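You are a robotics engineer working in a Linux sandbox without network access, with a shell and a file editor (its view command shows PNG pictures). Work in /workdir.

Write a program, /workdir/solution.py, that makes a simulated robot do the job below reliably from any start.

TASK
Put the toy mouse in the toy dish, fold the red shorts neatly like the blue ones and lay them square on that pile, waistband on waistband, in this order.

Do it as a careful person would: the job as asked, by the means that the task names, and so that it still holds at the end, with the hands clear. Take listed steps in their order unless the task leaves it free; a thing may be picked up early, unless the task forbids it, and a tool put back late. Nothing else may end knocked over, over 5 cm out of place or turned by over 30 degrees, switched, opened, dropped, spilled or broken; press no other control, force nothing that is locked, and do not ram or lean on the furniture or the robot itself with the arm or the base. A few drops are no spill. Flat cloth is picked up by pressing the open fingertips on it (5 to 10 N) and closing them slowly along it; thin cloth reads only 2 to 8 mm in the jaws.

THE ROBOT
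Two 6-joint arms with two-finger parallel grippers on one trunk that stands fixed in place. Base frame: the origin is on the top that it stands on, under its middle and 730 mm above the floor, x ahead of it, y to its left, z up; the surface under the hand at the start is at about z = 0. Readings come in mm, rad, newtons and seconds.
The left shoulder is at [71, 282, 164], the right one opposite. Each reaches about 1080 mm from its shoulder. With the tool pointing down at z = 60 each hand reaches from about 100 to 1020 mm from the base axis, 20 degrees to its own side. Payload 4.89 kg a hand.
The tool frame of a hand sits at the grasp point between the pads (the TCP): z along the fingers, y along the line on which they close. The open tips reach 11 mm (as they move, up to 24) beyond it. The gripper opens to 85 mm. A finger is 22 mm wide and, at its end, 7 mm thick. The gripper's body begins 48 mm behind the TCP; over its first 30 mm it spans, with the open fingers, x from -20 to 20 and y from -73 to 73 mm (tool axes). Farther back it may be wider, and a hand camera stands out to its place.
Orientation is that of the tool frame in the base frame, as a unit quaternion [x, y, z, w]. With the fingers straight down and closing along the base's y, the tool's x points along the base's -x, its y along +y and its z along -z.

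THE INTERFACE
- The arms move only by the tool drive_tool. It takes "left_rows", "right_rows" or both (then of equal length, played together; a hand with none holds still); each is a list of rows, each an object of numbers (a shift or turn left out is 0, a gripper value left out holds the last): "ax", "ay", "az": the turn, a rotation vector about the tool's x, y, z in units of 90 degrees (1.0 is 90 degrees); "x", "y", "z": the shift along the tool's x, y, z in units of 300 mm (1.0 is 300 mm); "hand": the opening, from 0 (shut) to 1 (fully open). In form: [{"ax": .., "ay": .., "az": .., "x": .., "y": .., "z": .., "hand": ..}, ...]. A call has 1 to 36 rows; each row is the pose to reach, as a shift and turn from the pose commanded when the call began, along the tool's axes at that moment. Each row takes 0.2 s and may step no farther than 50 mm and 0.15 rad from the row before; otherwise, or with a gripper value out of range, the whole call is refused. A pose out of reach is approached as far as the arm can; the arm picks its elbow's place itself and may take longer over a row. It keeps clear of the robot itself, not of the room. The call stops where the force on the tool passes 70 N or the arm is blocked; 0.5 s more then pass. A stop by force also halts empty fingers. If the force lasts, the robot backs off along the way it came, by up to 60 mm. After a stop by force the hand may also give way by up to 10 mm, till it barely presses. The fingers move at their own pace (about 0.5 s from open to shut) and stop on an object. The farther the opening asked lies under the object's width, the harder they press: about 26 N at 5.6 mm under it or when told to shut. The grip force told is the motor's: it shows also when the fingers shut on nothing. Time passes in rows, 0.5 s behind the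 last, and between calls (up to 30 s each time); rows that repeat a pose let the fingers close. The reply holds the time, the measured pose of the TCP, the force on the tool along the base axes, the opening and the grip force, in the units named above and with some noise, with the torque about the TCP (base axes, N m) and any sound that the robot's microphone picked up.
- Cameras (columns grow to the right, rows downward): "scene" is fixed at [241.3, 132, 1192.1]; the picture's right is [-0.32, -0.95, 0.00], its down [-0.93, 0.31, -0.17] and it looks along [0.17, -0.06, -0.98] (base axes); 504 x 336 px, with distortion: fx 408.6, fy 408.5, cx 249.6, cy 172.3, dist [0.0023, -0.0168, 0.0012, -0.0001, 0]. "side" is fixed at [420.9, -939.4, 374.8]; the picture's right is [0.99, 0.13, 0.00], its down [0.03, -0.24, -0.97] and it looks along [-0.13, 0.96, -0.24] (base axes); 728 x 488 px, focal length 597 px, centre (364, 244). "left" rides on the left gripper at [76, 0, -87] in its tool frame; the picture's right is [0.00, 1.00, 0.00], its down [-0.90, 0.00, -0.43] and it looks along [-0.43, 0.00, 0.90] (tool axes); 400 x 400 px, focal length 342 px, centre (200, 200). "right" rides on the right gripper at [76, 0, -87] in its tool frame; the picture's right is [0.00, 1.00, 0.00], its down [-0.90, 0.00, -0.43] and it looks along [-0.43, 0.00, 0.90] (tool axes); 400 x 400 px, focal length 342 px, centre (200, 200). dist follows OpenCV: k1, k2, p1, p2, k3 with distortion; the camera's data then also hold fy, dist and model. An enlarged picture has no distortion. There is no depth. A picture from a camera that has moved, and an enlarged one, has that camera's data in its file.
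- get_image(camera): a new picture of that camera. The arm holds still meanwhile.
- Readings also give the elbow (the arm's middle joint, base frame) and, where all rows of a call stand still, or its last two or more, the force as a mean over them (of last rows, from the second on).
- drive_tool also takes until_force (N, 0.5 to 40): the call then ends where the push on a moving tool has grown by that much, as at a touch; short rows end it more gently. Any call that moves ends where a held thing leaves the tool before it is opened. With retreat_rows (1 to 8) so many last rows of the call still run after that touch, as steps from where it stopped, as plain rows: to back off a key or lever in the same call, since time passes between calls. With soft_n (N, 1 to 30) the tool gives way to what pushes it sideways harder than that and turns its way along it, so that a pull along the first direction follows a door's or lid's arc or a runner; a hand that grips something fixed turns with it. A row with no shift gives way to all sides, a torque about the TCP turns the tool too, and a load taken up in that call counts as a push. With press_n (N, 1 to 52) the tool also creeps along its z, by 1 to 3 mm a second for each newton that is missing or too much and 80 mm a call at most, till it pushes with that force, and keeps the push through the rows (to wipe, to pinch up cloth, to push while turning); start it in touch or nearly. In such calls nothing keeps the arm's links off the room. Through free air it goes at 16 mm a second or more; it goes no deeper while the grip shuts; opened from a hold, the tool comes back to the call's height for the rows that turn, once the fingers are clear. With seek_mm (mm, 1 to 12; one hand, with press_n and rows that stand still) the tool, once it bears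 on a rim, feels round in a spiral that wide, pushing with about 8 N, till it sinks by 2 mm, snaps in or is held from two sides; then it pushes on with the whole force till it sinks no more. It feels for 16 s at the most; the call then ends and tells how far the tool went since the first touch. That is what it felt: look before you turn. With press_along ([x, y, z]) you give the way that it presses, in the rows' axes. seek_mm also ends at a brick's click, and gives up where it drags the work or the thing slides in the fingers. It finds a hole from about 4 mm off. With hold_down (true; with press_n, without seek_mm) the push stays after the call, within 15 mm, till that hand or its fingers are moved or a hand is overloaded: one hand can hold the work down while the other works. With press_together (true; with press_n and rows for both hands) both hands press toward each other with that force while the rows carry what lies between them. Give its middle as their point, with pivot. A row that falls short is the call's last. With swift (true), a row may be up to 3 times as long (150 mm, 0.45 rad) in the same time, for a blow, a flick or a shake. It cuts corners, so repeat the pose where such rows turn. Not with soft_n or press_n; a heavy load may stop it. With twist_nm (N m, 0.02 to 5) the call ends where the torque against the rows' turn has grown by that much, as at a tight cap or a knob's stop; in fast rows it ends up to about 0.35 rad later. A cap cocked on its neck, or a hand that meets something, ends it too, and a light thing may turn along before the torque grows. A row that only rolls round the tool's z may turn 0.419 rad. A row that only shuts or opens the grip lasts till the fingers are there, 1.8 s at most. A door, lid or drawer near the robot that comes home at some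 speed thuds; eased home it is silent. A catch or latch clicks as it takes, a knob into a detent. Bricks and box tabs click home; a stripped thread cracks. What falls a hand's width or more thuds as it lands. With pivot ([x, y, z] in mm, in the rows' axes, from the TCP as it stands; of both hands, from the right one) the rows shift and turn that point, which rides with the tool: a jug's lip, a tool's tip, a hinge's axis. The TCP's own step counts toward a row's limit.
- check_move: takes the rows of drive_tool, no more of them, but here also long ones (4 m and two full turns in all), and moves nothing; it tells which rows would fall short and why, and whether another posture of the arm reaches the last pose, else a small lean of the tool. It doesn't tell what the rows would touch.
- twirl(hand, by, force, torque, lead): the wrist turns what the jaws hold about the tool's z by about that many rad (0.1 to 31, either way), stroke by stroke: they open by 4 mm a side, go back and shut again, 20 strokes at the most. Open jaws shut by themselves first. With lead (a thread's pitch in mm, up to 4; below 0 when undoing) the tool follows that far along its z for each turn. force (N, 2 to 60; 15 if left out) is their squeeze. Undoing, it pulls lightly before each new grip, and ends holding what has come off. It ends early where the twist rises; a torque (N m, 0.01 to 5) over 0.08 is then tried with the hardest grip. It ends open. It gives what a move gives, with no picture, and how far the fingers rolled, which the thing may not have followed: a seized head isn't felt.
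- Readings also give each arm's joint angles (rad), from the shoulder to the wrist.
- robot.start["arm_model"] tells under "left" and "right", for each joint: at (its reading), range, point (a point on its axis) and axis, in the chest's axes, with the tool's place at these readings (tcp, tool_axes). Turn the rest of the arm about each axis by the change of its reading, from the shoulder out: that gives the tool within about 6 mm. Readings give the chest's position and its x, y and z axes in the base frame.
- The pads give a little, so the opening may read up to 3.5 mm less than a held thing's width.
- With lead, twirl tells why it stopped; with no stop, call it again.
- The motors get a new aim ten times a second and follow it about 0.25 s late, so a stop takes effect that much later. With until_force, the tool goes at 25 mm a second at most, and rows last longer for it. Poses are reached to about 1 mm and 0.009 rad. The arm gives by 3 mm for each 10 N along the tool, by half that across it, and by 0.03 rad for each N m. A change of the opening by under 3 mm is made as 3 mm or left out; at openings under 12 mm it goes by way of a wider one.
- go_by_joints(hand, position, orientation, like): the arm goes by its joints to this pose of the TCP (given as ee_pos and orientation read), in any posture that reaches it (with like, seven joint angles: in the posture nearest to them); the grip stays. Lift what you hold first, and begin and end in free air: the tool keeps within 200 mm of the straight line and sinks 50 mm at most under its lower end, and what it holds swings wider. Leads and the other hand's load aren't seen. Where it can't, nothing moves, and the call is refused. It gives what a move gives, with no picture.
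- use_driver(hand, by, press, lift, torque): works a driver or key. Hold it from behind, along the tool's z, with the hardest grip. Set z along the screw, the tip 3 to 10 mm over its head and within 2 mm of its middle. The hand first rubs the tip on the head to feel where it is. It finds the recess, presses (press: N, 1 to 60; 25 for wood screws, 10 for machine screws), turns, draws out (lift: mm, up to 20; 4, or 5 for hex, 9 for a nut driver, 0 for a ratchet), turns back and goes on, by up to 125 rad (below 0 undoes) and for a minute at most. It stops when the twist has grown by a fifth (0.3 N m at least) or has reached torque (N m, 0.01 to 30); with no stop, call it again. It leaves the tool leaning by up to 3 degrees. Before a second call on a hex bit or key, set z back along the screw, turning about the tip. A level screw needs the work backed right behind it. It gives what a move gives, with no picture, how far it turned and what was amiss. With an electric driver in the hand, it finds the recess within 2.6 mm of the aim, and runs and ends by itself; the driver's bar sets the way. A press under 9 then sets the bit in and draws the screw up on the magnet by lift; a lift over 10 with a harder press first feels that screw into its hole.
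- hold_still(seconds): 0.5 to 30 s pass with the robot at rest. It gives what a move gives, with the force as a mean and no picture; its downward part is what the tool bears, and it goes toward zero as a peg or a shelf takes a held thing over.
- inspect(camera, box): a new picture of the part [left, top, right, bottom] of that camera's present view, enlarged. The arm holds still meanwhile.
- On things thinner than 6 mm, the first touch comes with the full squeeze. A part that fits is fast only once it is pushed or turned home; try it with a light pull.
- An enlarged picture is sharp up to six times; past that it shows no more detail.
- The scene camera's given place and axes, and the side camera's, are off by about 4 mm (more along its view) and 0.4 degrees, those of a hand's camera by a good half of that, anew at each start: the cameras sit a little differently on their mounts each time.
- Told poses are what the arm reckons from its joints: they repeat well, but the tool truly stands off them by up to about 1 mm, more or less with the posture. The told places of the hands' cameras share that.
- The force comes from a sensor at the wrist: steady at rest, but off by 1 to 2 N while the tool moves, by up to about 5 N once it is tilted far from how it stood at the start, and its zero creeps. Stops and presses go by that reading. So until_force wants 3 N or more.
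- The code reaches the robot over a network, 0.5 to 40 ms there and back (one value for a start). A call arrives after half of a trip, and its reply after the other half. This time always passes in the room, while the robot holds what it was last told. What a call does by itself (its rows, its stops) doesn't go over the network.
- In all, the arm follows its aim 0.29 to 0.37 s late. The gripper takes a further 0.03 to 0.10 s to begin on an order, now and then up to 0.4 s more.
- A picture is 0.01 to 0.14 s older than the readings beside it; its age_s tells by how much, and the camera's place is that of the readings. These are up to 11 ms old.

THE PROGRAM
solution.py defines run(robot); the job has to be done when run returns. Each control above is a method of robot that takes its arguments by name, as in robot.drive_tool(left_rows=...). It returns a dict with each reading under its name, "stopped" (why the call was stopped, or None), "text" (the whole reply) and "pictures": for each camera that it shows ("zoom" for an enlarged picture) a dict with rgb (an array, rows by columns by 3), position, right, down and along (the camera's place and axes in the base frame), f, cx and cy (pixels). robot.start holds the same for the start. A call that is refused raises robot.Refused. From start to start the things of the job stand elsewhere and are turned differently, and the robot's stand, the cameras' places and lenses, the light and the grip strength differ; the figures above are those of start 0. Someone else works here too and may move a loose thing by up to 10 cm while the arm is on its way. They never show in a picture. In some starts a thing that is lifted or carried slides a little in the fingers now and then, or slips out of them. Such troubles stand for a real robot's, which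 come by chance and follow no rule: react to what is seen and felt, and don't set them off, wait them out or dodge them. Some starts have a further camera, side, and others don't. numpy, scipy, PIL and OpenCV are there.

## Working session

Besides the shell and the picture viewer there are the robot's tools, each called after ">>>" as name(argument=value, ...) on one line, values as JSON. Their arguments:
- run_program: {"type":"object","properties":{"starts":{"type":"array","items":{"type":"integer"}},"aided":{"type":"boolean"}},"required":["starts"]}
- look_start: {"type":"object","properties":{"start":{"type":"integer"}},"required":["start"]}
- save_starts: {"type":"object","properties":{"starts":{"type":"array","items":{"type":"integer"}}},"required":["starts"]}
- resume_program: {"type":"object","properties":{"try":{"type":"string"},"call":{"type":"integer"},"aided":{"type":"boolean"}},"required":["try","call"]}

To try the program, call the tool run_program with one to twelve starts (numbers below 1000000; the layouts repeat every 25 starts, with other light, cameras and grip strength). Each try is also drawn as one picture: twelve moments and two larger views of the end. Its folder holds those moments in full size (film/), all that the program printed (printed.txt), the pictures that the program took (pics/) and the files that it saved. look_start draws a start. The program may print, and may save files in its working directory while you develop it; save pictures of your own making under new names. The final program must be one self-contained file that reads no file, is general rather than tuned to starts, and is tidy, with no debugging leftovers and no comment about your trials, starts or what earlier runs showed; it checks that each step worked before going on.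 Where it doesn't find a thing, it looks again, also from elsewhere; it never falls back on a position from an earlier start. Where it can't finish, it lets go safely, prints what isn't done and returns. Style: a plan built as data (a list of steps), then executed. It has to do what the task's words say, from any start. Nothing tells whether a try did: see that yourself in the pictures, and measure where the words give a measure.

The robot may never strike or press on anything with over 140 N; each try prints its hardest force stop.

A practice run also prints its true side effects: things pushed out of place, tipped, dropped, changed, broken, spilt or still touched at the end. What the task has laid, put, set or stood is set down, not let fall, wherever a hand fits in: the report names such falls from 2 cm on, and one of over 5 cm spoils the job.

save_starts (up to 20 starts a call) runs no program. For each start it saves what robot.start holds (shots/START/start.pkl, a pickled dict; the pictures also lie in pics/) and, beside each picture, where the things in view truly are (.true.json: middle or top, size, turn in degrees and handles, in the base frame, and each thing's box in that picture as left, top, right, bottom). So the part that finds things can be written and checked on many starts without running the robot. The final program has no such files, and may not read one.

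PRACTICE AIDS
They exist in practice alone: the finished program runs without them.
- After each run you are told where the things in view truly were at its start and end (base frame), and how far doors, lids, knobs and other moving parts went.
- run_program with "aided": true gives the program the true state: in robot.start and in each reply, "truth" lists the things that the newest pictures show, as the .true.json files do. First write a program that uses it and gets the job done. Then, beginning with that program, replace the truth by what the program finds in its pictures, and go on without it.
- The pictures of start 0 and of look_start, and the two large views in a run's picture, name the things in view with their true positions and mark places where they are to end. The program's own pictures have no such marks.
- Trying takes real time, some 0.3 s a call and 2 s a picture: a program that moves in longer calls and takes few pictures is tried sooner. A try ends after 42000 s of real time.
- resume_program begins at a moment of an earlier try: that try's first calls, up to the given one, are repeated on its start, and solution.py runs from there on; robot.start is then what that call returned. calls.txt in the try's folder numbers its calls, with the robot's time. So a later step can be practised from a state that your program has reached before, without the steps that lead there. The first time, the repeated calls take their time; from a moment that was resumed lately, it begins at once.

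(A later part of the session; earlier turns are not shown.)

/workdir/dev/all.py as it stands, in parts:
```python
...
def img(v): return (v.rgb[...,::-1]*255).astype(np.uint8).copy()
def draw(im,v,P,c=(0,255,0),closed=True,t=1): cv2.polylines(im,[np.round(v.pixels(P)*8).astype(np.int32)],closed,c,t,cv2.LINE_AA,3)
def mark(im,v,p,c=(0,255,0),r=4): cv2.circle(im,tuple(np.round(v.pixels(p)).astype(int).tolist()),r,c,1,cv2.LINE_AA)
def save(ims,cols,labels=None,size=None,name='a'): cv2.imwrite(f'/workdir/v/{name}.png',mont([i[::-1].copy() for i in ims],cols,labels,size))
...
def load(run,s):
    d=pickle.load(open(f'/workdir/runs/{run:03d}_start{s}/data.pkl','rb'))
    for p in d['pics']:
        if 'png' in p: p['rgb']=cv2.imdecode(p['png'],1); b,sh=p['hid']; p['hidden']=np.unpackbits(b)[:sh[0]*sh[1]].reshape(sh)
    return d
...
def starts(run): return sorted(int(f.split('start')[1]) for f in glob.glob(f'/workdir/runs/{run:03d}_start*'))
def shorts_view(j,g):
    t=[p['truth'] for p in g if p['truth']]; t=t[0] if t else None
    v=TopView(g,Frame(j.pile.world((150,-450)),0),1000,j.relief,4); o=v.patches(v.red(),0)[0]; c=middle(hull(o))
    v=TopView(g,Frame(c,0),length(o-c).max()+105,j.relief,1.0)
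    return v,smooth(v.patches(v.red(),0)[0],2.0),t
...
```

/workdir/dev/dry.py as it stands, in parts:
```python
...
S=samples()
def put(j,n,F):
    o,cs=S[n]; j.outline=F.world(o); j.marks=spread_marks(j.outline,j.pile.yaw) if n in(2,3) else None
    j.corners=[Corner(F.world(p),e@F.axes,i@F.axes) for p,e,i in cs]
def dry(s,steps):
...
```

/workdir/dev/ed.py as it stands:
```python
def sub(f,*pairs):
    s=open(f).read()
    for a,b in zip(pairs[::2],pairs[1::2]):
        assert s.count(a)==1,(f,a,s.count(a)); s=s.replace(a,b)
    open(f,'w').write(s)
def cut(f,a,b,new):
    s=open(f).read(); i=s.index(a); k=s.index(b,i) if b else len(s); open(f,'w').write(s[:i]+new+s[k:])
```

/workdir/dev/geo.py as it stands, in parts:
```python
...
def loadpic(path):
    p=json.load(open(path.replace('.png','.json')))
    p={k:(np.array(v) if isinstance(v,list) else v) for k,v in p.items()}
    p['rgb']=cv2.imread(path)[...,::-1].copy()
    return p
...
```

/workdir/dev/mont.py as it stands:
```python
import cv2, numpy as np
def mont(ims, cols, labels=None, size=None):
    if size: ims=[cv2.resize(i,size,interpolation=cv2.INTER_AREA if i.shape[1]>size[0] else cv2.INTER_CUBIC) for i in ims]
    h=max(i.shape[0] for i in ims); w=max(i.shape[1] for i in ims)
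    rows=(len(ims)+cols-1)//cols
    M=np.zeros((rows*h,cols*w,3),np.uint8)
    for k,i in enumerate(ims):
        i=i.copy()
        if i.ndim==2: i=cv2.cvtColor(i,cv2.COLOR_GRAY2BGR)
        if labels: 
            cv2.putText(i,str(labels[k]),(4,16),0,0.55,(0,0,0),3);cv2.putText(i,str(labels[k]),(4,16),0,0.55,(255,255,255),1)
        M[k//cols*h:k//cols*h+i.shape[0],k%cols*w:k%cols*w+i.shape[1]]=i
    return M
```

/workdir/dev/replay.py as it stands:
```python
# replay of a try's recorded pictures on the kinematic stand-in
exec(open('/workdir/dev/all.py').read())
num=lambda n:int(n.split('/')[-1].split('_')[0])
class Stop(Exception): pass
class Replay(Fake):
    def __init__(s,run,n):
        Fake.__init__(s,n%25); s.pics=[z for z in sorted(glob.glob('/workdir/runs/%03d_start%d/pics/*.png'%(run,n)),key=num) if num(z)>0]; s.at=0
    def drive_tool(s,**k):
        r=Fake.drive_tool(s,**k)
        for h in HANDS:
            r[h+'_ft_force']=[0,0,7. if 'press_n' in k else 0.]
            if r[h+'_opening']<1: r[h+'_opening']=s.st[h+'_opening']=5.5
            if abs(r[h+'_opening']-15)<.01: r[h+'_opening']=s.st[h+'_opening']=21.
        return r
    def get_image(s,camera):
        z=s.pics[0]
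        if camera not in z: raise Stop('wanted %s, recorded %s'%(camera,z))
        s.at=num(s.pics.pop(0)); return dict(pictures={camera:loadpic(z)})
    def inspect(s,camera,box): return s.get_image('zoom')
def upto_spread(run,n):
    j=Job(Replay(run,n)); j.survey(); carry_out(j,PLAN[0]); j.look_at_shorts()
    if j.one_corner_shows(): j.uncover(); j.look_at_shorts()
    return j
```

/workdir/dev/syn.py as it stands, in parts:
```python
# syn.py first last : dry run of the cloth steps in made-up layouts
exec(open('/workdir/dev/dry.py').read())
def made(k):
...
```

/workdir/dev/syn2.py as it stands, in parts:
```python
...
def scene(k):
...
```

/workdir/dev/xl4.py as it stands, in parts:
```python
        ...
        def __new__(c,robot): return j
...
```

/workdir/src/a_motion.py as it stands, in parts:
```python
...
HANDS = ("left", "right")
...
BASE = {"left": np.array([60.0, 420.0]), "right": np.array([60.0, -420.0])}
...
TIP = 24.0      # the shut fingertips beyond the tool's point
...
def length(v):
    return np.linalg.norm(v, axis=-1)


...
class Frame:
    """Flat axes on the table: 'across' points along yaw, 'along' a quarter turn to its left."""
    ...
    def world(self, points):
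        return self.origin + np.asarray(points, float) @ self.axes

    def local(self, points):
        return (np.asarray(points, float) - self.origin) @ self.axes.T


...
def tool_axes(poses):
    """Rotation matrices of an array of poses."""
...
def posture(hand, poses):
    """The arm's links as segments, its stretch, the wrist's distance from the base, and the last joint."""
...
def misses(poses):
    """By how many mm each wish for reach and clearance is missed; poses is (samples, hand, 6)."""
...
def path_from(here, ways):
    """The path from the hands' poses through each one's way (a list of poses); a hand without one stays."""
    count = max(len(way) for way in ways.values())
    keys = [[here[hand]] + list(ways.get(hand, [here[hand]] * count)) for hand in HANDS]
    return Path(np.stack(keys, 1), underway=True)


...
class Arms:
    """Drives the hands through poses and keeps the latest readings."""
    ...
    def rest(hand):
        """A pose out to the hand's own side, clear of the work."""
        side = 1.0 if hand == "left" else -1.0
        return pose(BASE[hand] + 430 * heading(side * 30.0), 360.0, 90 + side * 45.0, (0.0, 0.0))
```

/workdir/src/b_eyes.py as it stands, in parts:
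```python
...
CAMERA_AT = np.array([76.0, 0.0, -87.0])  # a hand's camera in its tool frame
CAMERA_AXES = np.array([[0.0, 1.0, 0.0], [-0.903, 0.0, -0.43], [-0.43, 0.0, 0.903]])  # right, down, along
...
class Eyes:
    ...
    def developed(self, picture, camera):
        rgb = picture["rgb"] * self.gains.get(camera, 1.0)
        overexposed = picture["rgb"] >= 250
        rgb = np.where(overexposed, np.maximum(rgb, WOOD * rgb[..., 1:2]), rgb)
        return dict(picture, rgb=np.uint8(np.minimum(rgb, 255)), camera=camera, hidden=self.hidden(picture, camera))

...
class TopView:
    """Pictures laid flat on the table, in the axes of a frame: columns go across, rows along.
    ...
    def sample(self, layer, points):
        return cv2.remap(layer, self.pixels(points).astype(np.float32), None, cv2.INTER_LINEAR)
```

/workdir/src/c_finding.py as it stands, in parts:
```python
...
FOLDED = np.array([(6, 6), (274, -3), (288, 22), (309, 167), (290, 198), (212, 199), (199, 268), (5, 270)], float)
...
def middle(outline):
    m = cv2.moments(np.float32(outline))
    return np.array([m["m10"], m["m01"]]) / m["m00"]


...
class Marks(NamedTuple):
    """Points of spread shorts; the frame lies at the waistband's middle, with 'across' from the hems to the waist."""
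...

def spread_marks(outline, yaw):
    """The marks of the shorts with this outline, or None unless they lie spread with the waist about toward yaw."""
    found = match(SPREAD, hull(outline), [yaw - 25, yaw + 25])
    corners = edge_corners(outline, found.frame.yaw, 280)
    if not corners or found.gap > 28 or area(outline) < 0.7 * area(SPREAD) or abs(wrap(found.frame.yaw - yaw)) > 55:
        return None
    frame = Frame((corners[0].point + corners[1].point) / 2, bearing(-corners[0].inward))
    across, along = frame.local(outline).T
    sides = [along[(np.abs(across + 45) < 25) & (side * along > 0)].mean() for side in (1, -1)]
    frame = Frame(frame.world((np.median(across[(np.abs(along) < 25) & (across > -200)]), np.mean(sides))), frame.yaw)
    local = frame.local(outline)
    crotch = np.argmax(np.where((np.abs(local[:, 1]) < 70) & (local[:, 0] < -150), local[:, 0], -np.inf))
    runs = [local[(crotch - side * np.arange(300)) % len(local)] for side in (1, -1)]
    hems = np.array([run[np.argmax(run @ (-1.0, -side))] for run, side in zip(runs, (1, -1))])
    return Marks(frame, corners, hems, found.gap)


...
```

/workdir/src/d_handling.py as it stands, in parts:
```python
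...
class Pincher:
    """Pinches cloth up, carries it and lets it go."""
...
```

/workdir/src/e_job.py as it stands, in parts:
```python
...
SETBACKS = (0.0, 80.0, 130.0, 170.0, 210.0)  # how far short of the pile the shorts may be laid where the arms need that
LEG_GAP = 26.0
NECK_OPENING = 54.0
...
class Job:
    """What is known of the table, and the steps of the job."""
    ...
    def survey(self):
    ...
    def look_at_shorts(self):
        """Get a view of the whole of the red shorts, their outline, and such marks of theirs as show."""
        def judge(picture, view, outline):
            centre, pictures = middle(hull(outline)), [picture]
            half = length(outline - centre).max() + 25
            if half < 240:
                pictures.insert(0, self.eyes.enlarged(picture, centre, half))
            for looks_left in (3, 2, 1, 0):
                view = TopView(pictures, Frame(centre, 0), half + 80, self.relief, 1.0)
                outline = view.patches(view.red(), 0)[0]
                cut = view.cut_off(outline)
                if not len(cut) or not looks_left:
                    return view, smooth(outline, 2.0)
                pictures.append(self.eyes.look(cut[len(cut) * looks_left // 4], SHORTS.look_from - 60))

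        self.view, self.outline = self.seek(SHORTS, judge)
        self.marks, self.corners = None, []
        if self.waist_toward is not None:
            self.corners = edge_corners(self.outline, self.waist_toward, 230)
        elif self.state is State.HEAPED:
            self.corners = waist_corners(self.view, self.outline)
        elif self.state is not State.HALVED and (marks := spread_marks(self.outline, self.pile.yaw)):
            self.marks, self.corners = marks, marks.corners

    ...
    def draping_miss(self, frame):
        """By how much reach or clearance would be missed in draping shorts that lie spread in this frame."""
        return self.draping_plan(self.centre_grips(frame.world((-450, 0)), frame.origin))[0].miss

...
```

View /workdir/v/a.png

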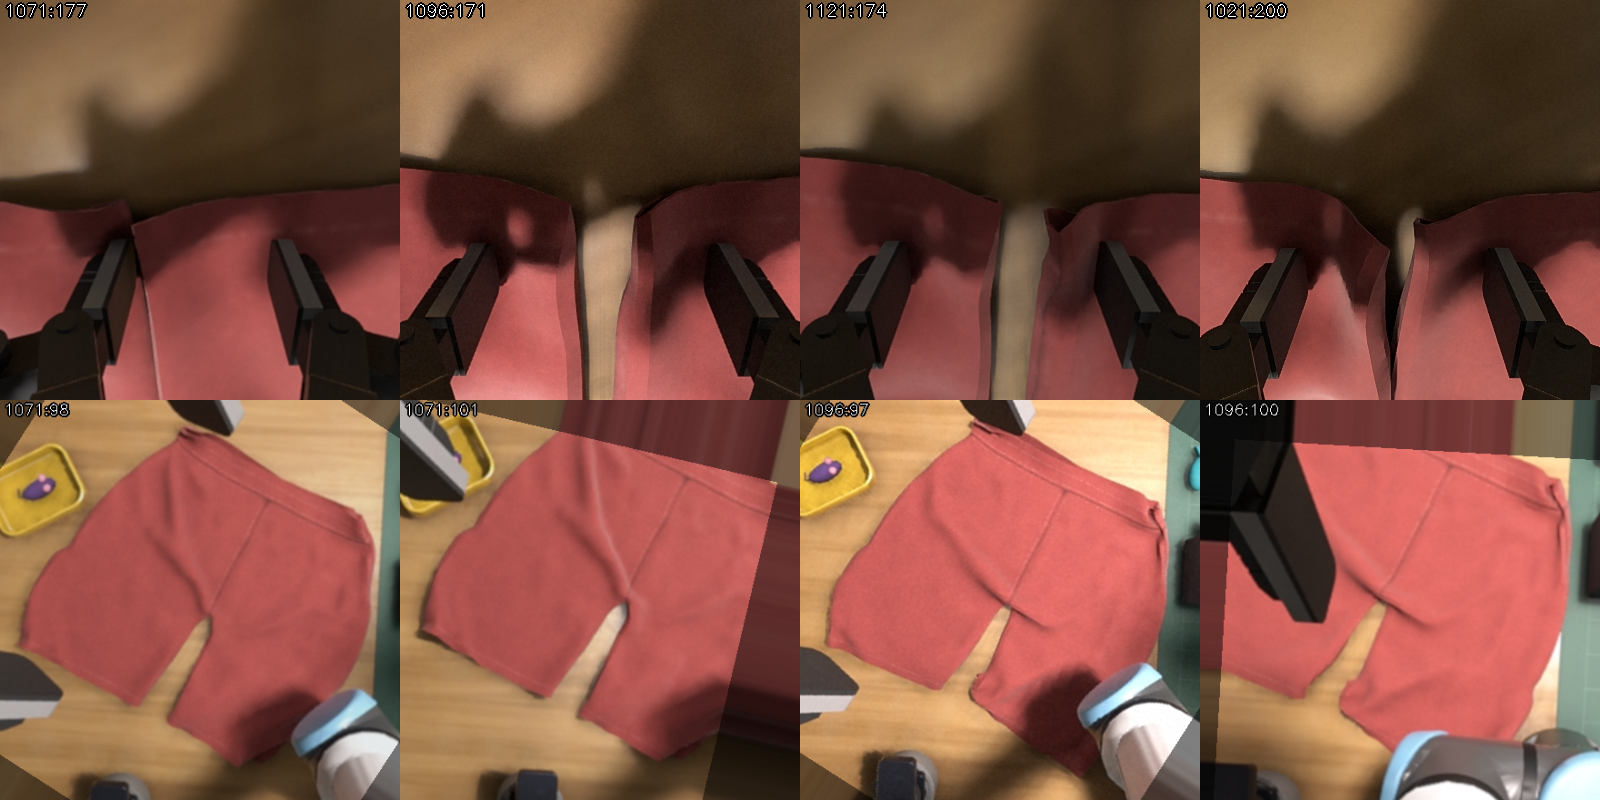

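```bash
cd /workdir && cat > dev/slit.py <<'E'
# the looks before the first drape of clean tries, and the left hand's glance there
exec(open('/workdir/dev/replay.py').read())
def dev(j,z):
    p=loadpic(z); cam=z.split('_')[-1][:-4]; axes=np.stack([p['right'],p['down'],p['along']],1)@CAMERA_AXES
    for h in HANDS:
        a=tool_axes(Arms.rest(h))[0]; j.arms.readings.update({h+'_ee_pos':Arms.rest(h)[:3]-TIP*a[:,2],h+'_orientation':Rotation.from_matrix(a).as_quat()})
    j.arms.readings.update({cam+'_ee_pos':p['position']-axes@CAMERA_AT,cam+'_orientation':Rotation.from_matrix(axes).as_quat(),cam+'_opening':85.})
    return j.eyes.developed(p,cam)
if sys.argv[0].endswith('slit.py'):
  R=[];ims=[];lab=[]
  for run in map(int,sys.argv[1:]):
    for n in starts(run):
      j=Job(Replay(run,n)); j.survey(); centre=j.pile.world(middle(FOLDED)); Z=j.arms.robot.pics
      for k,z in enumerate(Z):
        if num(z)<90 or 'zoom' in z or 'scene' in z: continue
        p=loadpic(z); hit=p['position'][:2]-np.asarray(p['along'])[:2]*p['position'][2]/p['along'][2]
        if 470<p['position'][2]<580 and length(hit-centre)<40: break
      else: continue
      i=k
      while loadpic(Z[i-1])['position'][2]>400: i-=1
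      P=[dev(j,z) for z in Z[i:k]]
      while len(P)>1 and P[1]['position'][2]>680: P.pop(0)
      g=next(z for z in Z[k:] if loadpic(z)['position'][2]<200)
      R.append((n,j.pile.origin,j.pile.yaw,P,dev(j,g))); ims.append(cv2.imread(g)[130:][::-1].copy()); lab.append(str(n))
  pickle.dump(R,open('/tmp/slit.pkl','wb')); save(ims,7,lab,(240,162))
E
python3 dev/slit.py 71 72 73 75
```

```text
(no output)
```

View /workdir/v/a.png

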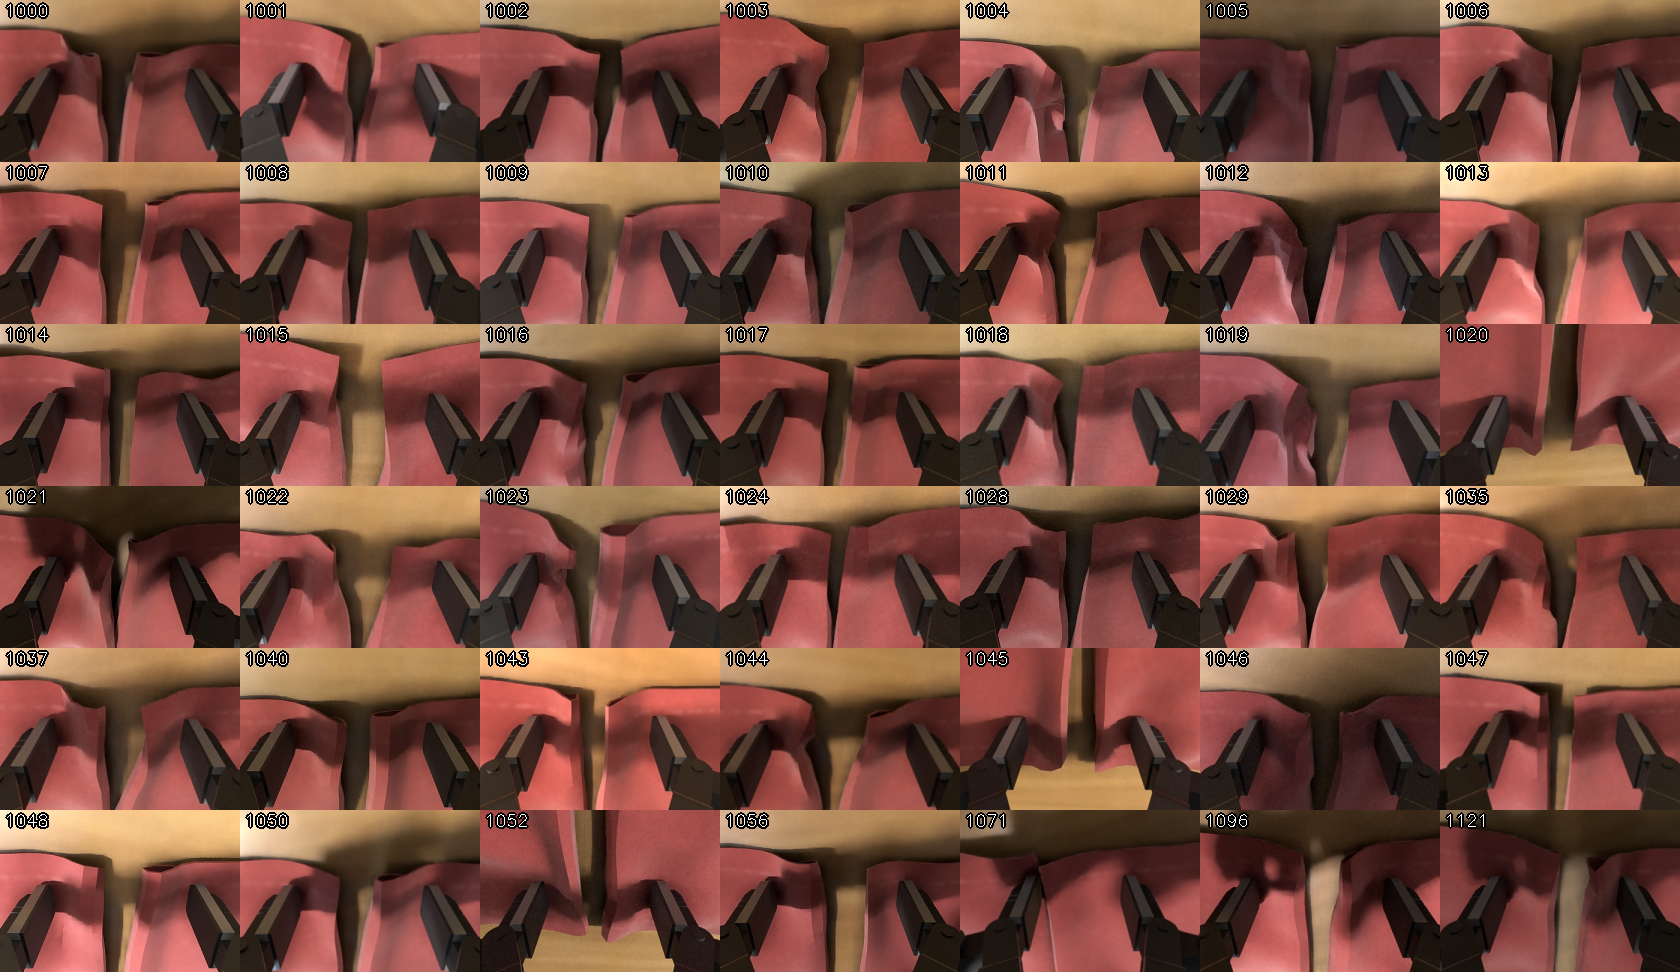

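```bash
cd /workdir && cat > /tmp/s2.py <<'E'
exec(open('/workdir/dev/all.py').read())
ims=[];lab=[];out=[]
for n,o,y,P,g in pickle.load(open('/tmp/slit.pkl','rb')):
    j=Job.__new__(Job); j.pile=Frame(o,y)
    for p in P: p['truth']=None
    v,ol,_=shorts_view(j,P); m=spread_marks(ol,y)
    if not m: print(n,'none'); continue
    l=m.frame.local(ol); c=l[np.argmax(np.where((np.abs(l[:,1])<70)&(l[:,0]<-150),l[:,0],-np.inf))]
    out.append('%d gap %.0f mid %.0f notch %.0f'%(n,m.hems[0,1]-m.hems[1,1],m.hems[:,1].mean(),c[0]-m.hems[:,0].max()))
    if c[0]-m.hems[:,0].max()<120 or n in(1071,1021,1001,1002):
        w=TopView(P,Frame(m.frame.world((-370,0)),m.frame.yaw-90),130,6.0,0.7); im=img(w); draw(im,w,ol)
        for h in m.hems: mark(im,w,m.frame.world(h),(255,0,0))
        ims.append(im); lab.append(str(n))
print('; '.join(out)); save(ims,5,lab)
E
python3 /tmp/s2.py
```

```text
1000 gap 26 mid -7 notch 68; 1001 gap 19 mid 5 notch 33; 1002 gap 14 mid 23 notch 49; 1003 gap 23 mid 10 notch 122; 1004 gap 26 mid -3 notch 104; 1005 gap 25 mid -2 notch 40; 1006 gap 16 mid 4 notch 40; 1007 gap 24 mid 2 notch 184; 1008 gap 12 mid 12 notch 45; 1009 gap 24 mid 5 notch 176; 1010 gap 23 mid 11 notch 78; 1011 gap 25 mid 1 notch 131; 1012 gap 28 mid -8 notch 54; 1013 gap 26 mid 2 notch 175; 1014 gap 19 mid -2 notch 179; 1015 gap 27 mid 3 notch 177; 1016 gap 22 mid 5 notch 146; 1017 gap 20 mid 7 notch 179; 1018 gap 16 mid 13 notch 40; 1019 gap 28 mid -11 notch 100; 1020 gap 17 mid 11 notch 178; 1021 gap 15 mid 18 notch 38; 1022 gap 34 mid -10 notch 116; 1023 gap 22 mid -5 notch 94; 1024 gap 15 mid 30 notch 9; 1028 gap 15 mid 6 notch 55; 1029 gap 26 mid 6 notch 49; 1035 gap 24 mid -4 notch 43; 1037 gap 23 mid 9 notch 77; 1040 gap 25 mid 17 notch 179; 1043 gap 17 mid -5 notch 94; 1044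 gap 31 mid -8 notch 124; 1045 gap 17 mid -6 notch 177; 1046 gap 19 mid 7 notch 165; 1047 gap 16 mid -2 notch 185; 1048 gap 29 mid 7 notch 183; 1050 gap 21 mid 7 notch 120; 1052 gap 13 mid 15 notch 178; 1056 gap 28 mid 1 notch 182; 1071 gap 0 mid 26 notch 0; 1096 gap 26 mid -7 notch 175; 1121 gap 18 mid 3 notch 169
```

View /workdir/v/a.png

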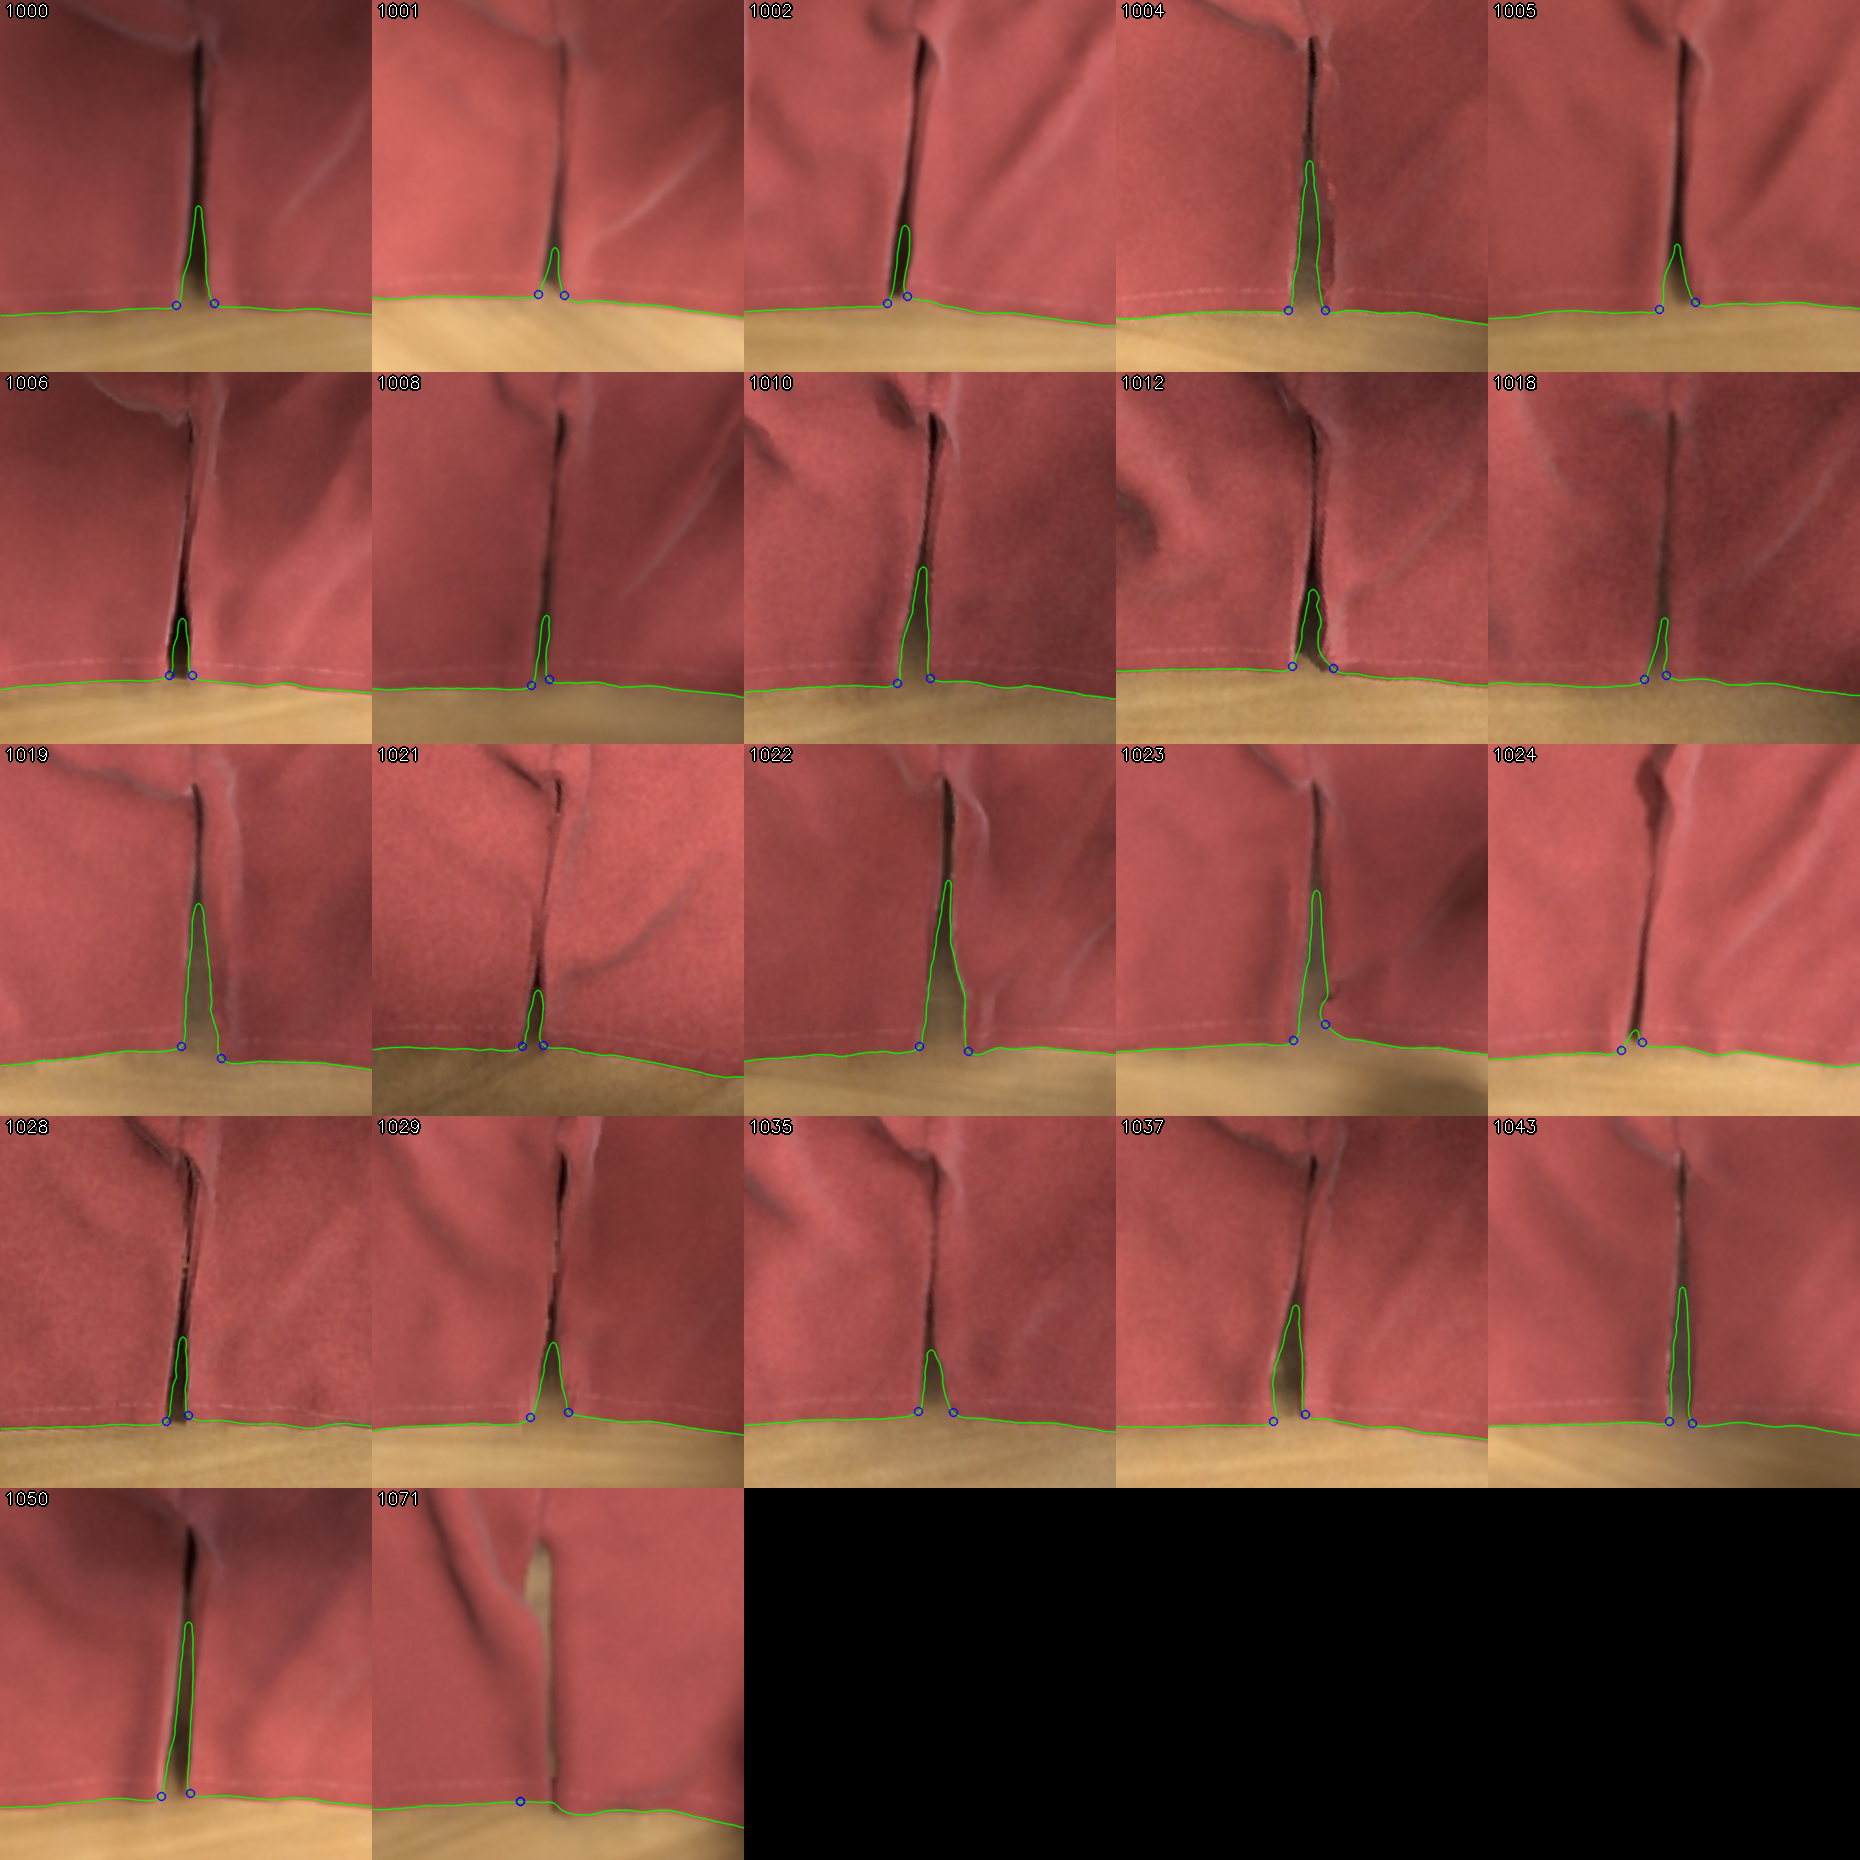

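```bash
cd /workdir && cat > /tmp/e.py <<'E'
exec(open('/workdir/dev/ed.py').read())
sub('src/c_finding.py',
'''def spread_marks(outline, yaw):
''','''def slit_in(view, frame, across):
    """How far along the frame the dark line between two legs that touch runs, at this place across it."""
    along = np.arange(-75.0, 76.0)
    points = frame.world(np.stack(np.meshgrid(across + np.arange(-12.0, 13.0), along), -1))
    shade = view.sample(np.log(view.value + 0.03), points).mean(1)
    return along[7 + np.argmax(np.minimum(shade[:-14], shade[14:]) - shade[7:-7])]


def spread_marks(view, outline, yaw):
''',
'''    return Marks(frame, corners, hems, found.gap)
''','''    if local[crotch, 0] < hems[:, 0].max() + 7:
        hems[:, 1] = slit_in(view, frame, local[crotch, 0] + 20) + np.array([4.0, -4.0])
    return Marks(frame, corners, hems, found.gap)
''')
sub('src/e_job.py','spread_marks(self.outline, self.pile.yaw)','spread_marks(self.view, self.outline, self.pile.yaw)','LEG_GAP = 26.0','LEG_GAP = 28.0')
sub('dev/dry.py','spread_marks(j.outline,','spread_marks(None,j.outline,')
sub('dev/all.py','spread_marks(j.outline,','spread_marks(j.view,j.outline,')
E
python3 /tmp/e.py; cat > /tmp/s2.py <<'E'
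exec(open('/workdir/dev/slit.py').read())
out=[]
for n,o,y,P,g in pickle.load(open('/tmp/slit.pkl','rb')):
    j=Job.__new__(Job); j.pile=Frame(o,y)
    for p in P: p['truth']=None
    v,ol,_=shorts_view(j,P); m=spread_marks(v,ol,y)
    out.append('%d %.0f/%.0f'%(n,m.hems[:,1].mean(),slit_in(v,m.frame,m.hems[:,0].max()+20)))
print('; '.join(out))
for n,ks in((1071,(98,101,104,108)),(1096,(97,100,103,107))):
    j=upto_spread(75,n); P=[dev(j,glob.glob('runs/075_start%d/pics/%03d_*.png'%(n,k))[0]) for k in ks]
    for p in P: p['truth']=None
    v,ol,_=shorts_view(j,P); m=spread_marks(v,ol,j.pile.yaw); print(n,m.gap,m.hems,m.frame.origin,m.frame.yaw,j.draping_miss(m.frame))
E
python3 /tmp/s2.py; cat > /tmp/s3.py <<'E'
import sys; sys.argv=['x','0','0']
exec(open('/workdir/dev/syn.py').read())
cp=Arms.clear_path; hp=hanging_path; PL=[]
def show(p):
    M=misses(p.poses)
    for k,(q,m) in enumerate(zip(p.poses,M)): print(k,q[0].round(),q[1].round(),[int(posture(h,q[i])[3][0]) for i,h in enumerate(HANDS)],m.argmax(),int(m.max()))
tk=Pincher.take
def take(s,g,p,gl): PL.append(p); return tk(s,g,p,gl)
Pincher.take=take
def clear_path(s,ways):
    try: return cp(s,ways)
    except Trouble: print(); show(PL[-1]); print('exec'); show(path_from(s.aim,ways)); raise
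Arms.clear_path=clear_path
made(3)
E
python3 /tmp/s3.py; grep -c . /tmp/syn.txt; grep FAIL /tmp/syn.txt | cut -c1-230
```

```text
1000 -7/-7; 1001 5/4; 1002 23/21; 1003 10/3; 1004 -3/-4; 1005 -2/-3; 1006 4/5; 1007 2/-2; 1008 12/11; 1009 5/33; 1010 11/41; 1011 1/-9; 1012 -8/-5; 1013 2/-1; 1014 -2/-2; 1015 3/-4; 1016 5/-1; 1017 7/4; 1018 13/10; 1019 -11/-8; 1020 11/10; 1021 18/16; 1022 -10/-18; 1023 -5/-9; 1024 30/26; 1028 6/6; 1029 6/5; 1035 -4/-2; 1037 9/7; 1040 17/16; 1043 -5/-5; 1044 -8/-15; 1045 -6/-6; 1046 7/7; 1047 -2/-3; 1048 7/12; 1050 7/5; 1052 15/16; 1056 1/-5; 1071 1/1; 1096 -7/-14; 1121 3/1
1071 6.702424259194727 [[-452.4   22.6]
 [-448.5  -34.4]] [ 555.9 -247.9] -27.37077831855379 1.234907759097723
3 yaw 1 robot [-404. -644.] dish [ 136. -588.] far 400 looked 
0 [466. 492. 110. -36.  -2.  -6.] [440. 359. 110. 143.  -0.   3.] [157, 1] 0 0
1 [466. 492.  55. -36.  -2.  -7.] [440. 359.  55. 143.   1.   3.] [157, 1] 0 0
2 [466. 492.   0. -36.  -3.  -6.] [440. 359.   0. 143.   1.   3.] [157, 1] 14 1
3 [466. 492.  25. -36.  -2.  -7.] [440. 359.  25. 143.   0.   3.] [157, 1] 0 0
4 [469. 503.  66. -24.  -1.  -4.] [437. 348.  66. 156.   0.   3.] [145, -11] 0 0
5 [471. 514. 108. -11.  -0.  -3.] [435. 337. 108. 169.   0.   3.] [134, -24] 0 0
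6 [464. 499. 178. -11.   0.  -2.] [429. 323. 178. 169.   1.   4.] [132, -24] 0 0
7 [458. 485. 248. -11.   0.  -1.] [424. 308. 248. 169.   2.   5.] [130, -25] 0 0
8 [451. 471. 319. -11.   0.  -0.] [418. 294. 319. 169.   3.   6.] [128, -25] 0 0
9 [445. 456. 389. -10.   0.  -0.] [412. 279. 389. 170.   5.   8.] [126, -26] 0 0
10 [438. 442. 459. -10.   0.  -0.] [406. 265. 459. 170.   8.  11.] [124, -26] 6 0
11 [414. 388. 500.  -9.   0.  -0.] [385. 210. 500. 171.   7.  10.] [116, -29] 0 0
12 [390. 334. 540.  -8.   0.  -0.] [363. 156. 540. 172.   5.   8.] [107, -31] 6 0
13 [401. 411. 540.  -8.   0.  -0.] [352.  80. 540. 172.   3.   6.] [120, -35] 0 0
14 [409. 344. 557.  -7.  -0.  -0.] [366.  12. 557. 173.   2.   4.] [107, -43] 0 0
15 [416. 277. 573.  -6.  -0.  -0.] [380. -56. 573. 174.   1.   3.] [94, -52] 0 0
16 [401. 210. 580.  -5.  -0.  -0.] [ 371. -124.  580.  175.    0.    1.] [82, -60] 0 0
17 [385. 142. 587.  -4.  -0.  -0.] [ 362. -192.  587.  176.   -2.    0.] [71, -70] 0 0
18 [353.  97. 582.  -3.  -1.  -1.] [ 334. -237.  582.  177.   -4.   -0.] [64, -77] 0 0
19 [321.  52. 578.  -2.  -2.  -2.] [ 306. -282.  578.  178.   -8.   -1.] [56, -85] 0 0
20 [288.   8. 573.  -2.  -3.  -2.] [ 279. -327.  573.  178.  -10.   -2.] [49, -94] 0 0
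21 [241. -37. 562.  -1.  -3.  -2.] [ 235. -372.  562.  179.  -14.   -4.] [40, -105] 0 0
22 [193. -82. 551.  -0.  -4.  -3.] [ 192. -417.  551.  180.  -20.   -6.] [32, -117] 0 0
23 [ 145. -127.  540.    1.   -4.   -2.] [ 148. -462.  540.  181.  -28.   -9.] [24, -125] 7 0
24 [ 150. -127.  470.    1.   -4.   -3.] [ 153. -462.  470.  181.  -27.   -8.] [25, -126] 0 0
25 [ 190. -127.  442.    1.   -4.   -2.] [ 193. -462.  442.  181.  -19.   -6.] [28, -130] 0 0
26 [ 230. -127.  415.    1.   -3.   -2.] [ 233. -462.  415.  181.  -13.   -4.] [32, -130] 0 0
27 [ 286. -126.  359.    1.   -3.   -2.] [ 289. -461.  359.  181.  -11.   -2.] [36, -125] 0 0
28 [ 342. -126.  303.    1.   -2.   -1.] [ 345. -461.  303.  181.   -7.   -1.] [40, -121] 0 0
29 [ 398. -125.  248.    1.   -1.   -0.] [ 401. -460.  248.  181.   -4.   -0.] [43, -118] 0 0
30 [ 454. -124.  192.    1.   -0.   -0.] [ 457. -459.  192.  181.   -2.   -0.] [46, -115] 0 0
31 [ 509. -124.  136.    1.   -0.   -0.] [ 513. -459.  136.  181.   -1.    0.] [49, -112] 0 0
32 [ 565. -123.   80.    1.   -0.   -0.] [ 568. -458.   80.  181.   -0.    0.] [52, -110] 0 0
33 [ 615. -123.   35.    1.   -0.   -0.] [ 618. -458.   35.  181.   -0.    0.] [55, -108] 0 0
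34 [ 645. -123.   16.    1.   -0.   -0.] [ 648. -458.   16.  181.   -0.    0.] [56, -107] 0 0
exec
0 [390. 334. 540.  -8.  -1.  -2.] [363. 156. 540. 172.   7.   9.] [108, -31] 0 0
1 [401. 411. 540.  -8.  -1.  -2.] [352.  80. 540. 172.   5.   8.] [121, -36] 0 0
2 [409. 344. 557.  -7.  -1.  -2.] [366.  12. 557. 173.   3.   7.] [108, -44] 0 0
3 [416. 277. 573.  -6.  -1.  -2.] [380. -56. 573. 174.   1.   7.] [96, -54] 0 0
4 [401. 210. 580.  -5.  -0.  -3.] [ 371. -124.  580.  175.   -0.    8.] [85, -64] 0 0
5 [385. 142. 587.  -4.  -0.  -4.] [ 362. -192.  587.  176.   -2.   10.] [74, -77] 0 0
6 [353.  97. 582.  -3.   0.  -5.] [ 334. -237.  582.  177.   -3.   12.] [66, -88] 0 0
7 [321.  52. 578.  -2.   0.  -7.] [ 306. -282.  578.  178.   -4.   15.] [58, -103] 0 0
8 [288.   8. 573.  -2.   0. -10.] [ 279. -327.  573.  178.   -6.   19.] [51, -122] 0 0
9 [241. -37. 562.  -1.  -0. -13.] [ 235. -372.  562.  179.   -8.   25.] [42, -144] 0 0
10 [193. -82. 551.  -0.  -0. -17.] [ 192. -417.  551.  180.  -12.   33.] [34, -162] 13 0
11 [ 145. -127.  540.    1.   -1.  -23.] [ 148. -462.  540.  181.  -14.   42.] [25, -173] 13 0
12 [ 150. -127.  470.    1.   -1.  -30.] [ 153. -462.  470.  181.  -17.   51.] [26, -168] 13 2
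13 [ 190. -127.  442.    1.   -2.  -30.] [ 193. -462.  442.  181.  -23.   47.] [31, -158] 13 1
14 [ 230. -127.  415.    1.   -2.  -22.] [ 233. -462.  415.  181.  -18.   35.] [35, -152] 0 0
15 [ 286. -126.  359.    1.   -1.  -16.] [ 289. -461.  359.  181.  -15.   26.] [39, -143] 0 0
16 [ 342. -126.  303.    1.   -1.  -12.] [ 345. -461.  303.  181.  -12.   19.] [42, -133] 0 0
17 [ 398. -125.  248.    1.   -1.   -9.] [ 401. -460.  248.  181.  -10.   14.] [45, -125] 0 0
18 [ 454. -124.  192.    1.   -1.   -7.] [ 457. -459.  192.  181.   -9.   11.] [48, -120] 0 0
19 [ 509. -124.  136.    1.   -1.   -5.] [ 513. -459.  136.  181.   -8.    9.] [51, -115] 0 0
20 [ 565. -123.   80.    1.   -1.   -5.] [ 568. -458.   80.  181.   -7.    7.] [54, -112] 0 0
21 [ 615. -123.   35.    1.   -1.   -4.] [ 618. -458.   35.  181.   -6.    6.] [56, -110] 0 0
22 [ 645. -123.   16.    1.   -1.   -4.] [ 648. -458.   16.  181.   -6.    6.] [57, -109] 0 0
4 w0 | l m0 w0 | lr m2 FAIL Trouble('no clear way for the arms')['spread', 'lay_out', 'lay', 'hang_and_lay', 'move', 'clear_path', 'clear_path'] w2 12s
60
3 yaw 1 robot [-404. -644.] dish [ 136. -588.] far 400 looked 4 w0 | l m0 w0 | lr m2 FAIL Trouble('no clear way for the arms')['spread', 'lay_out', 'lay', 'hang_and_lay', 'move', 'clear_path'] w2 10s
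6 yaw 5 robot [-252. -558.] dish [ 195. -598.] far 401 looked at [ 370. -960.] 0 room [48. 24.] 4 w0 | l m0 w0 | lr m10 w12 | r m3 w0 | lr m56 FAIL Trouble('the arms cannot make that move with the shorts')['drape', 'drape_by', 'ta
15 yaw 6 robot [-323. -767.] dish [ 201. -638.] far 478 looked 4 w0 | l m0 FAIL AttributeError("'NoneType' object has no attribute 'filled'")['spread', 'lay_out', 'fetch', 'pinchable'] w0 106s
18 yaw 4 robot [-255. -588.] dish [ 282. -634.] far 401 looked 4 w0 | l m4 FAIL AttributeError("'NoneType' object has no attribute 'filled'")['spread', 'lay_out', 'fetch', 'pinchable'] w0 120s
24 yaw 9 robot [-324. -585.] dish [ 110. -586.] far 464 looked 4 w0 | l m0 FAIL AttributeError("'NoneType' object has no attribute 'filled'")['spread', 'lay_out', 'fetch', 'pinchable'] w0 126s
33 yaw 7 robot [-320. -676.] dish [ 270. -684.] far 436 looked 4 w0 | l m0 FAIL AttributeError("'NoneType' object has no attribute 'filled'")['spread', 'lay_out', 'fetch', 'pinchable'] w0 113s
36 yaw 2 robot [-304. -610.] dish [ 386. -676.] far 403 looked 4 w0 | l m0 w0 | lr m13 FAIL Trouble('no clear way for the arms')['spread', 'lay_out', 'take', 'take', 'approach', 'clear_path'] w3 132s
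39 yaw -7 robot [-322. -490.] dish [ 160. -551.] far 450 4 w0 | l m0 w0 | lr m11 FAIL Trouble('no clear way for the arms')['spread', 'lay_out', 'take', 'take', 'approach', 'clear_path'] w1 4s
45 yaw 8 robot [-333. -495.] dish [ 288. -646.] far 450 4 w0 | l m12 FAIL Trouble('no clear way for the arms')['uncover', 'draw', 'take', 'take', 'approach', 'clear_path'] w1 0s
51 yaw 8 robot [-286. -737.] dish [ 336. -644.] far 434 looked 4 w0 | l m0 FAIL AttributeError("'NoneType' object has no attribute 'filled'")['spread', 'lay_out', 'fetch', 'pinchable'] w0 233s
53 yaw 17 robot [-272. -144.] dish [ 117. -600.] far 464 at [ 330. -220.] 0 room [ 47. 129.] 4 w0 | l m0 w0 | lr m0 w0 | l m0 w0 | lr m1 w4 | lr m5 FAIL Trouble('no clear way for the arms')['turn_waist', 'press_fold', 'move', 'cle
54 yaw 5 robot [-405. -634.] dish [ 125. -553.] far 474 looked 4 w0 | l m0 w0 | lr m11 FAIL Trouble('no clear way for the arms')['spread', 'lay_out', 'take', 'take', 'approach', 'clear_path'] w2 103s
57 yaw -1 robot [-353. -763.] dish [ 334. -668.] far 420 looked 4 w0 | l m0 FAIL AttributeError("'NoneType' object has no attribute 'filled'")['spread', 'lay_out', 'fetch', 'pinchable'] w0 98sTraceback (most recent call last):
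  File "/tmp/s2.py", line 10, in <module>
    j=upto_spread(75,n); P=[dev(j,glob.glob('runs/075_start%d/pics/%03d_*.png'%(n,k))[0]) for k in ks]
                                  ~~~~~~~~~~~~~~~~~~~~~~~~~~~~~~~~~~~~~~~~~~~~~~~~~~~^^^
IndexError: list index out of range
```

```bash
cd /workdir && cat > /tmp/s4.py <<'E'
exec(open('/workdir/dev/syn2.py').read())
for k in (3,6,15,18,12,24,27,30,33,36,39,42,45,48,51,54,57):
    a=np.load('/tmp/feas%d.npy'%k); j=scene(k); ok=(a[:,6]<=14)&(a[:,7]<=14)
    print(k,'robot',j.pile.local((0,0)).round(),'dish',middle(j.dish).round(),'corners from L',[int(length(c.point-BASE['left'])) for c in j.corners],'n',len(a),'spread ok',(a[:,6]<=14).sum(),'drape ok',(a[:,7]<=14).sum(),'both',ok.sum(),'best',a[np.argmin(a[:,6:].max(1))].round().astype(int))
print([int(length(CF(s).world(S[1][1][0][0])-BASE['left'])) for s in range(25)],[int(length(CF(s).world(S[0][0])-BASE['left']).min()) for s in range(25)])
print([int(min(length(L[s]['dish'][:2]-b) for b in (BASE['left'],BASE['right'],(0,0)))) for s in range(25)])
E
python3 /tmp/s4.py
```

```text
3 robot [-404. -644.] dish [539.  61.] corners from L [410, 363] n 101 spread ok 34 drape ok 25 both 12 best [  320 -1040   -20    31     3   172     1     1]
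6 robot [-252. -558.] dish [449.  -2.] corners from L [149, 211] n 11 spread ok 2 drape ok 1 both 0 best [ 400 -140    0  150  -14  110   27   23]
15 robot [-323. -767.] dish [508. 182.] corners from L [312, 164] n 148 spread ok 0 drape ok 20 both 0 best [ 240 -980    0   48    4   99   94    3]
18 robot [-255. -588.] dish [539.  -8.] corners from L [88, 173] n 10 spread ok 0 drape ok 2 both 0 best [ 400 -140    0  167  -14  118   38   34]
12 robot [-361. -731.] dish [465. 211.] corners from L [322, 251] n 139 spread ok 28 drape ok 39 both 24 best [ 200 -980  -20   39   78   91   10    1]
24 robot [-324. -585.] dish [429.  68.] corners from L [207, 132] n 45 spread ok 0 drape ok 10 both 0 best [ 240 -980    0   65    4  125   45   39]
27 robot [-262. -490.] dish [ 375. -244.] corners from L [209, 255] n 122 spread ok 112 drape ok 110 both 101 best [360 -80  40  27 -16 162   3   3]
30 robot [-287. -457.] dish [ 395. -211.] corners from L [226, 284] n 72 spread ok 67 drape ok 61 both 56 best [ 320 -380  -40   52   -8  193    2    1]
33 robot [-320. -676.] dish [587.  60.] corners from L [219, 152] n 63 spread ok 0 drape ok 13 both 0 best [ 400 -320    0   45   21  165   27   22]
36 robot [-304. -610.] dish [692. -44.] corners from L [243, 158] n 103 spread ok 0 drape ok 78 both 0 best [ 200 -200   60   85   34  126   22    8]
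39 robot [-322. -490.] dish [ 471. -117.] corners from L [170, 277] n 86 spread ok 70 drape ok 56 both 45 best [ 240 -320  -60   54   41   94    9    1]
42 robot [-404. -410.] dish [ 788. -195.] corners from L [283, 340] n 317 spread ok 271 drape ok 257 both 228 best [ 240 -620  -20   53  113  162    0    1]
45 robot [-333. -495.] dish [636. -69.] corners from L [60, 107] n 89 spread ok 0 drape ok 60 both 0 best [ 280 -440  -60   83    2  109   72    1]
48 robot [-309. -459.] dish [579. -92.] corners from L [294, 340] n 56 spread ok 49 drape ok 45 both 40 best [ 360 -260    0   32   34  140    1    1]
51 robot [-286. -737.] dish [605. 176.] corners from L [282, 126] n 85 spread ok 0 drape ok 28 both 0 best [  280 -1100   -40    59   -12   153    61    10]
54 robot [-405. -634.] dish [522. 124.] corners from L [267, 167] n 141 spread ok 0 drape ok 41 both 0 best [ 280 -260  -20   29  116  122   27   26]
57 robot [-353. -763.] dish [688.  88.] corners from L [353, 198] n 197 spread ok 0 drape ok 60 both 0 best [ 360 -980    0   10    4  202   24    1]
[384, 373, 289, 379, 382, 214, 371, 376, 404, 343, 371, 380, 445, 318, 299, 311, 258, 378, 356, 404, 363, 334, 449, 373, 410] [290, 248, 232, 259, 372, 206, 304, 274, 395, 337, 365, 319, 354, 289, 256, 263, 219, 318, 351, 400, 243, 218, 441, 369, 399]
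[246, 270, 214, 340, 410, 460, 267, 332, 606, 540, 576, 270, 304, 237, 272, 278, 240, 253, 510, 509, 320, 518, 497, 621, 563]
```

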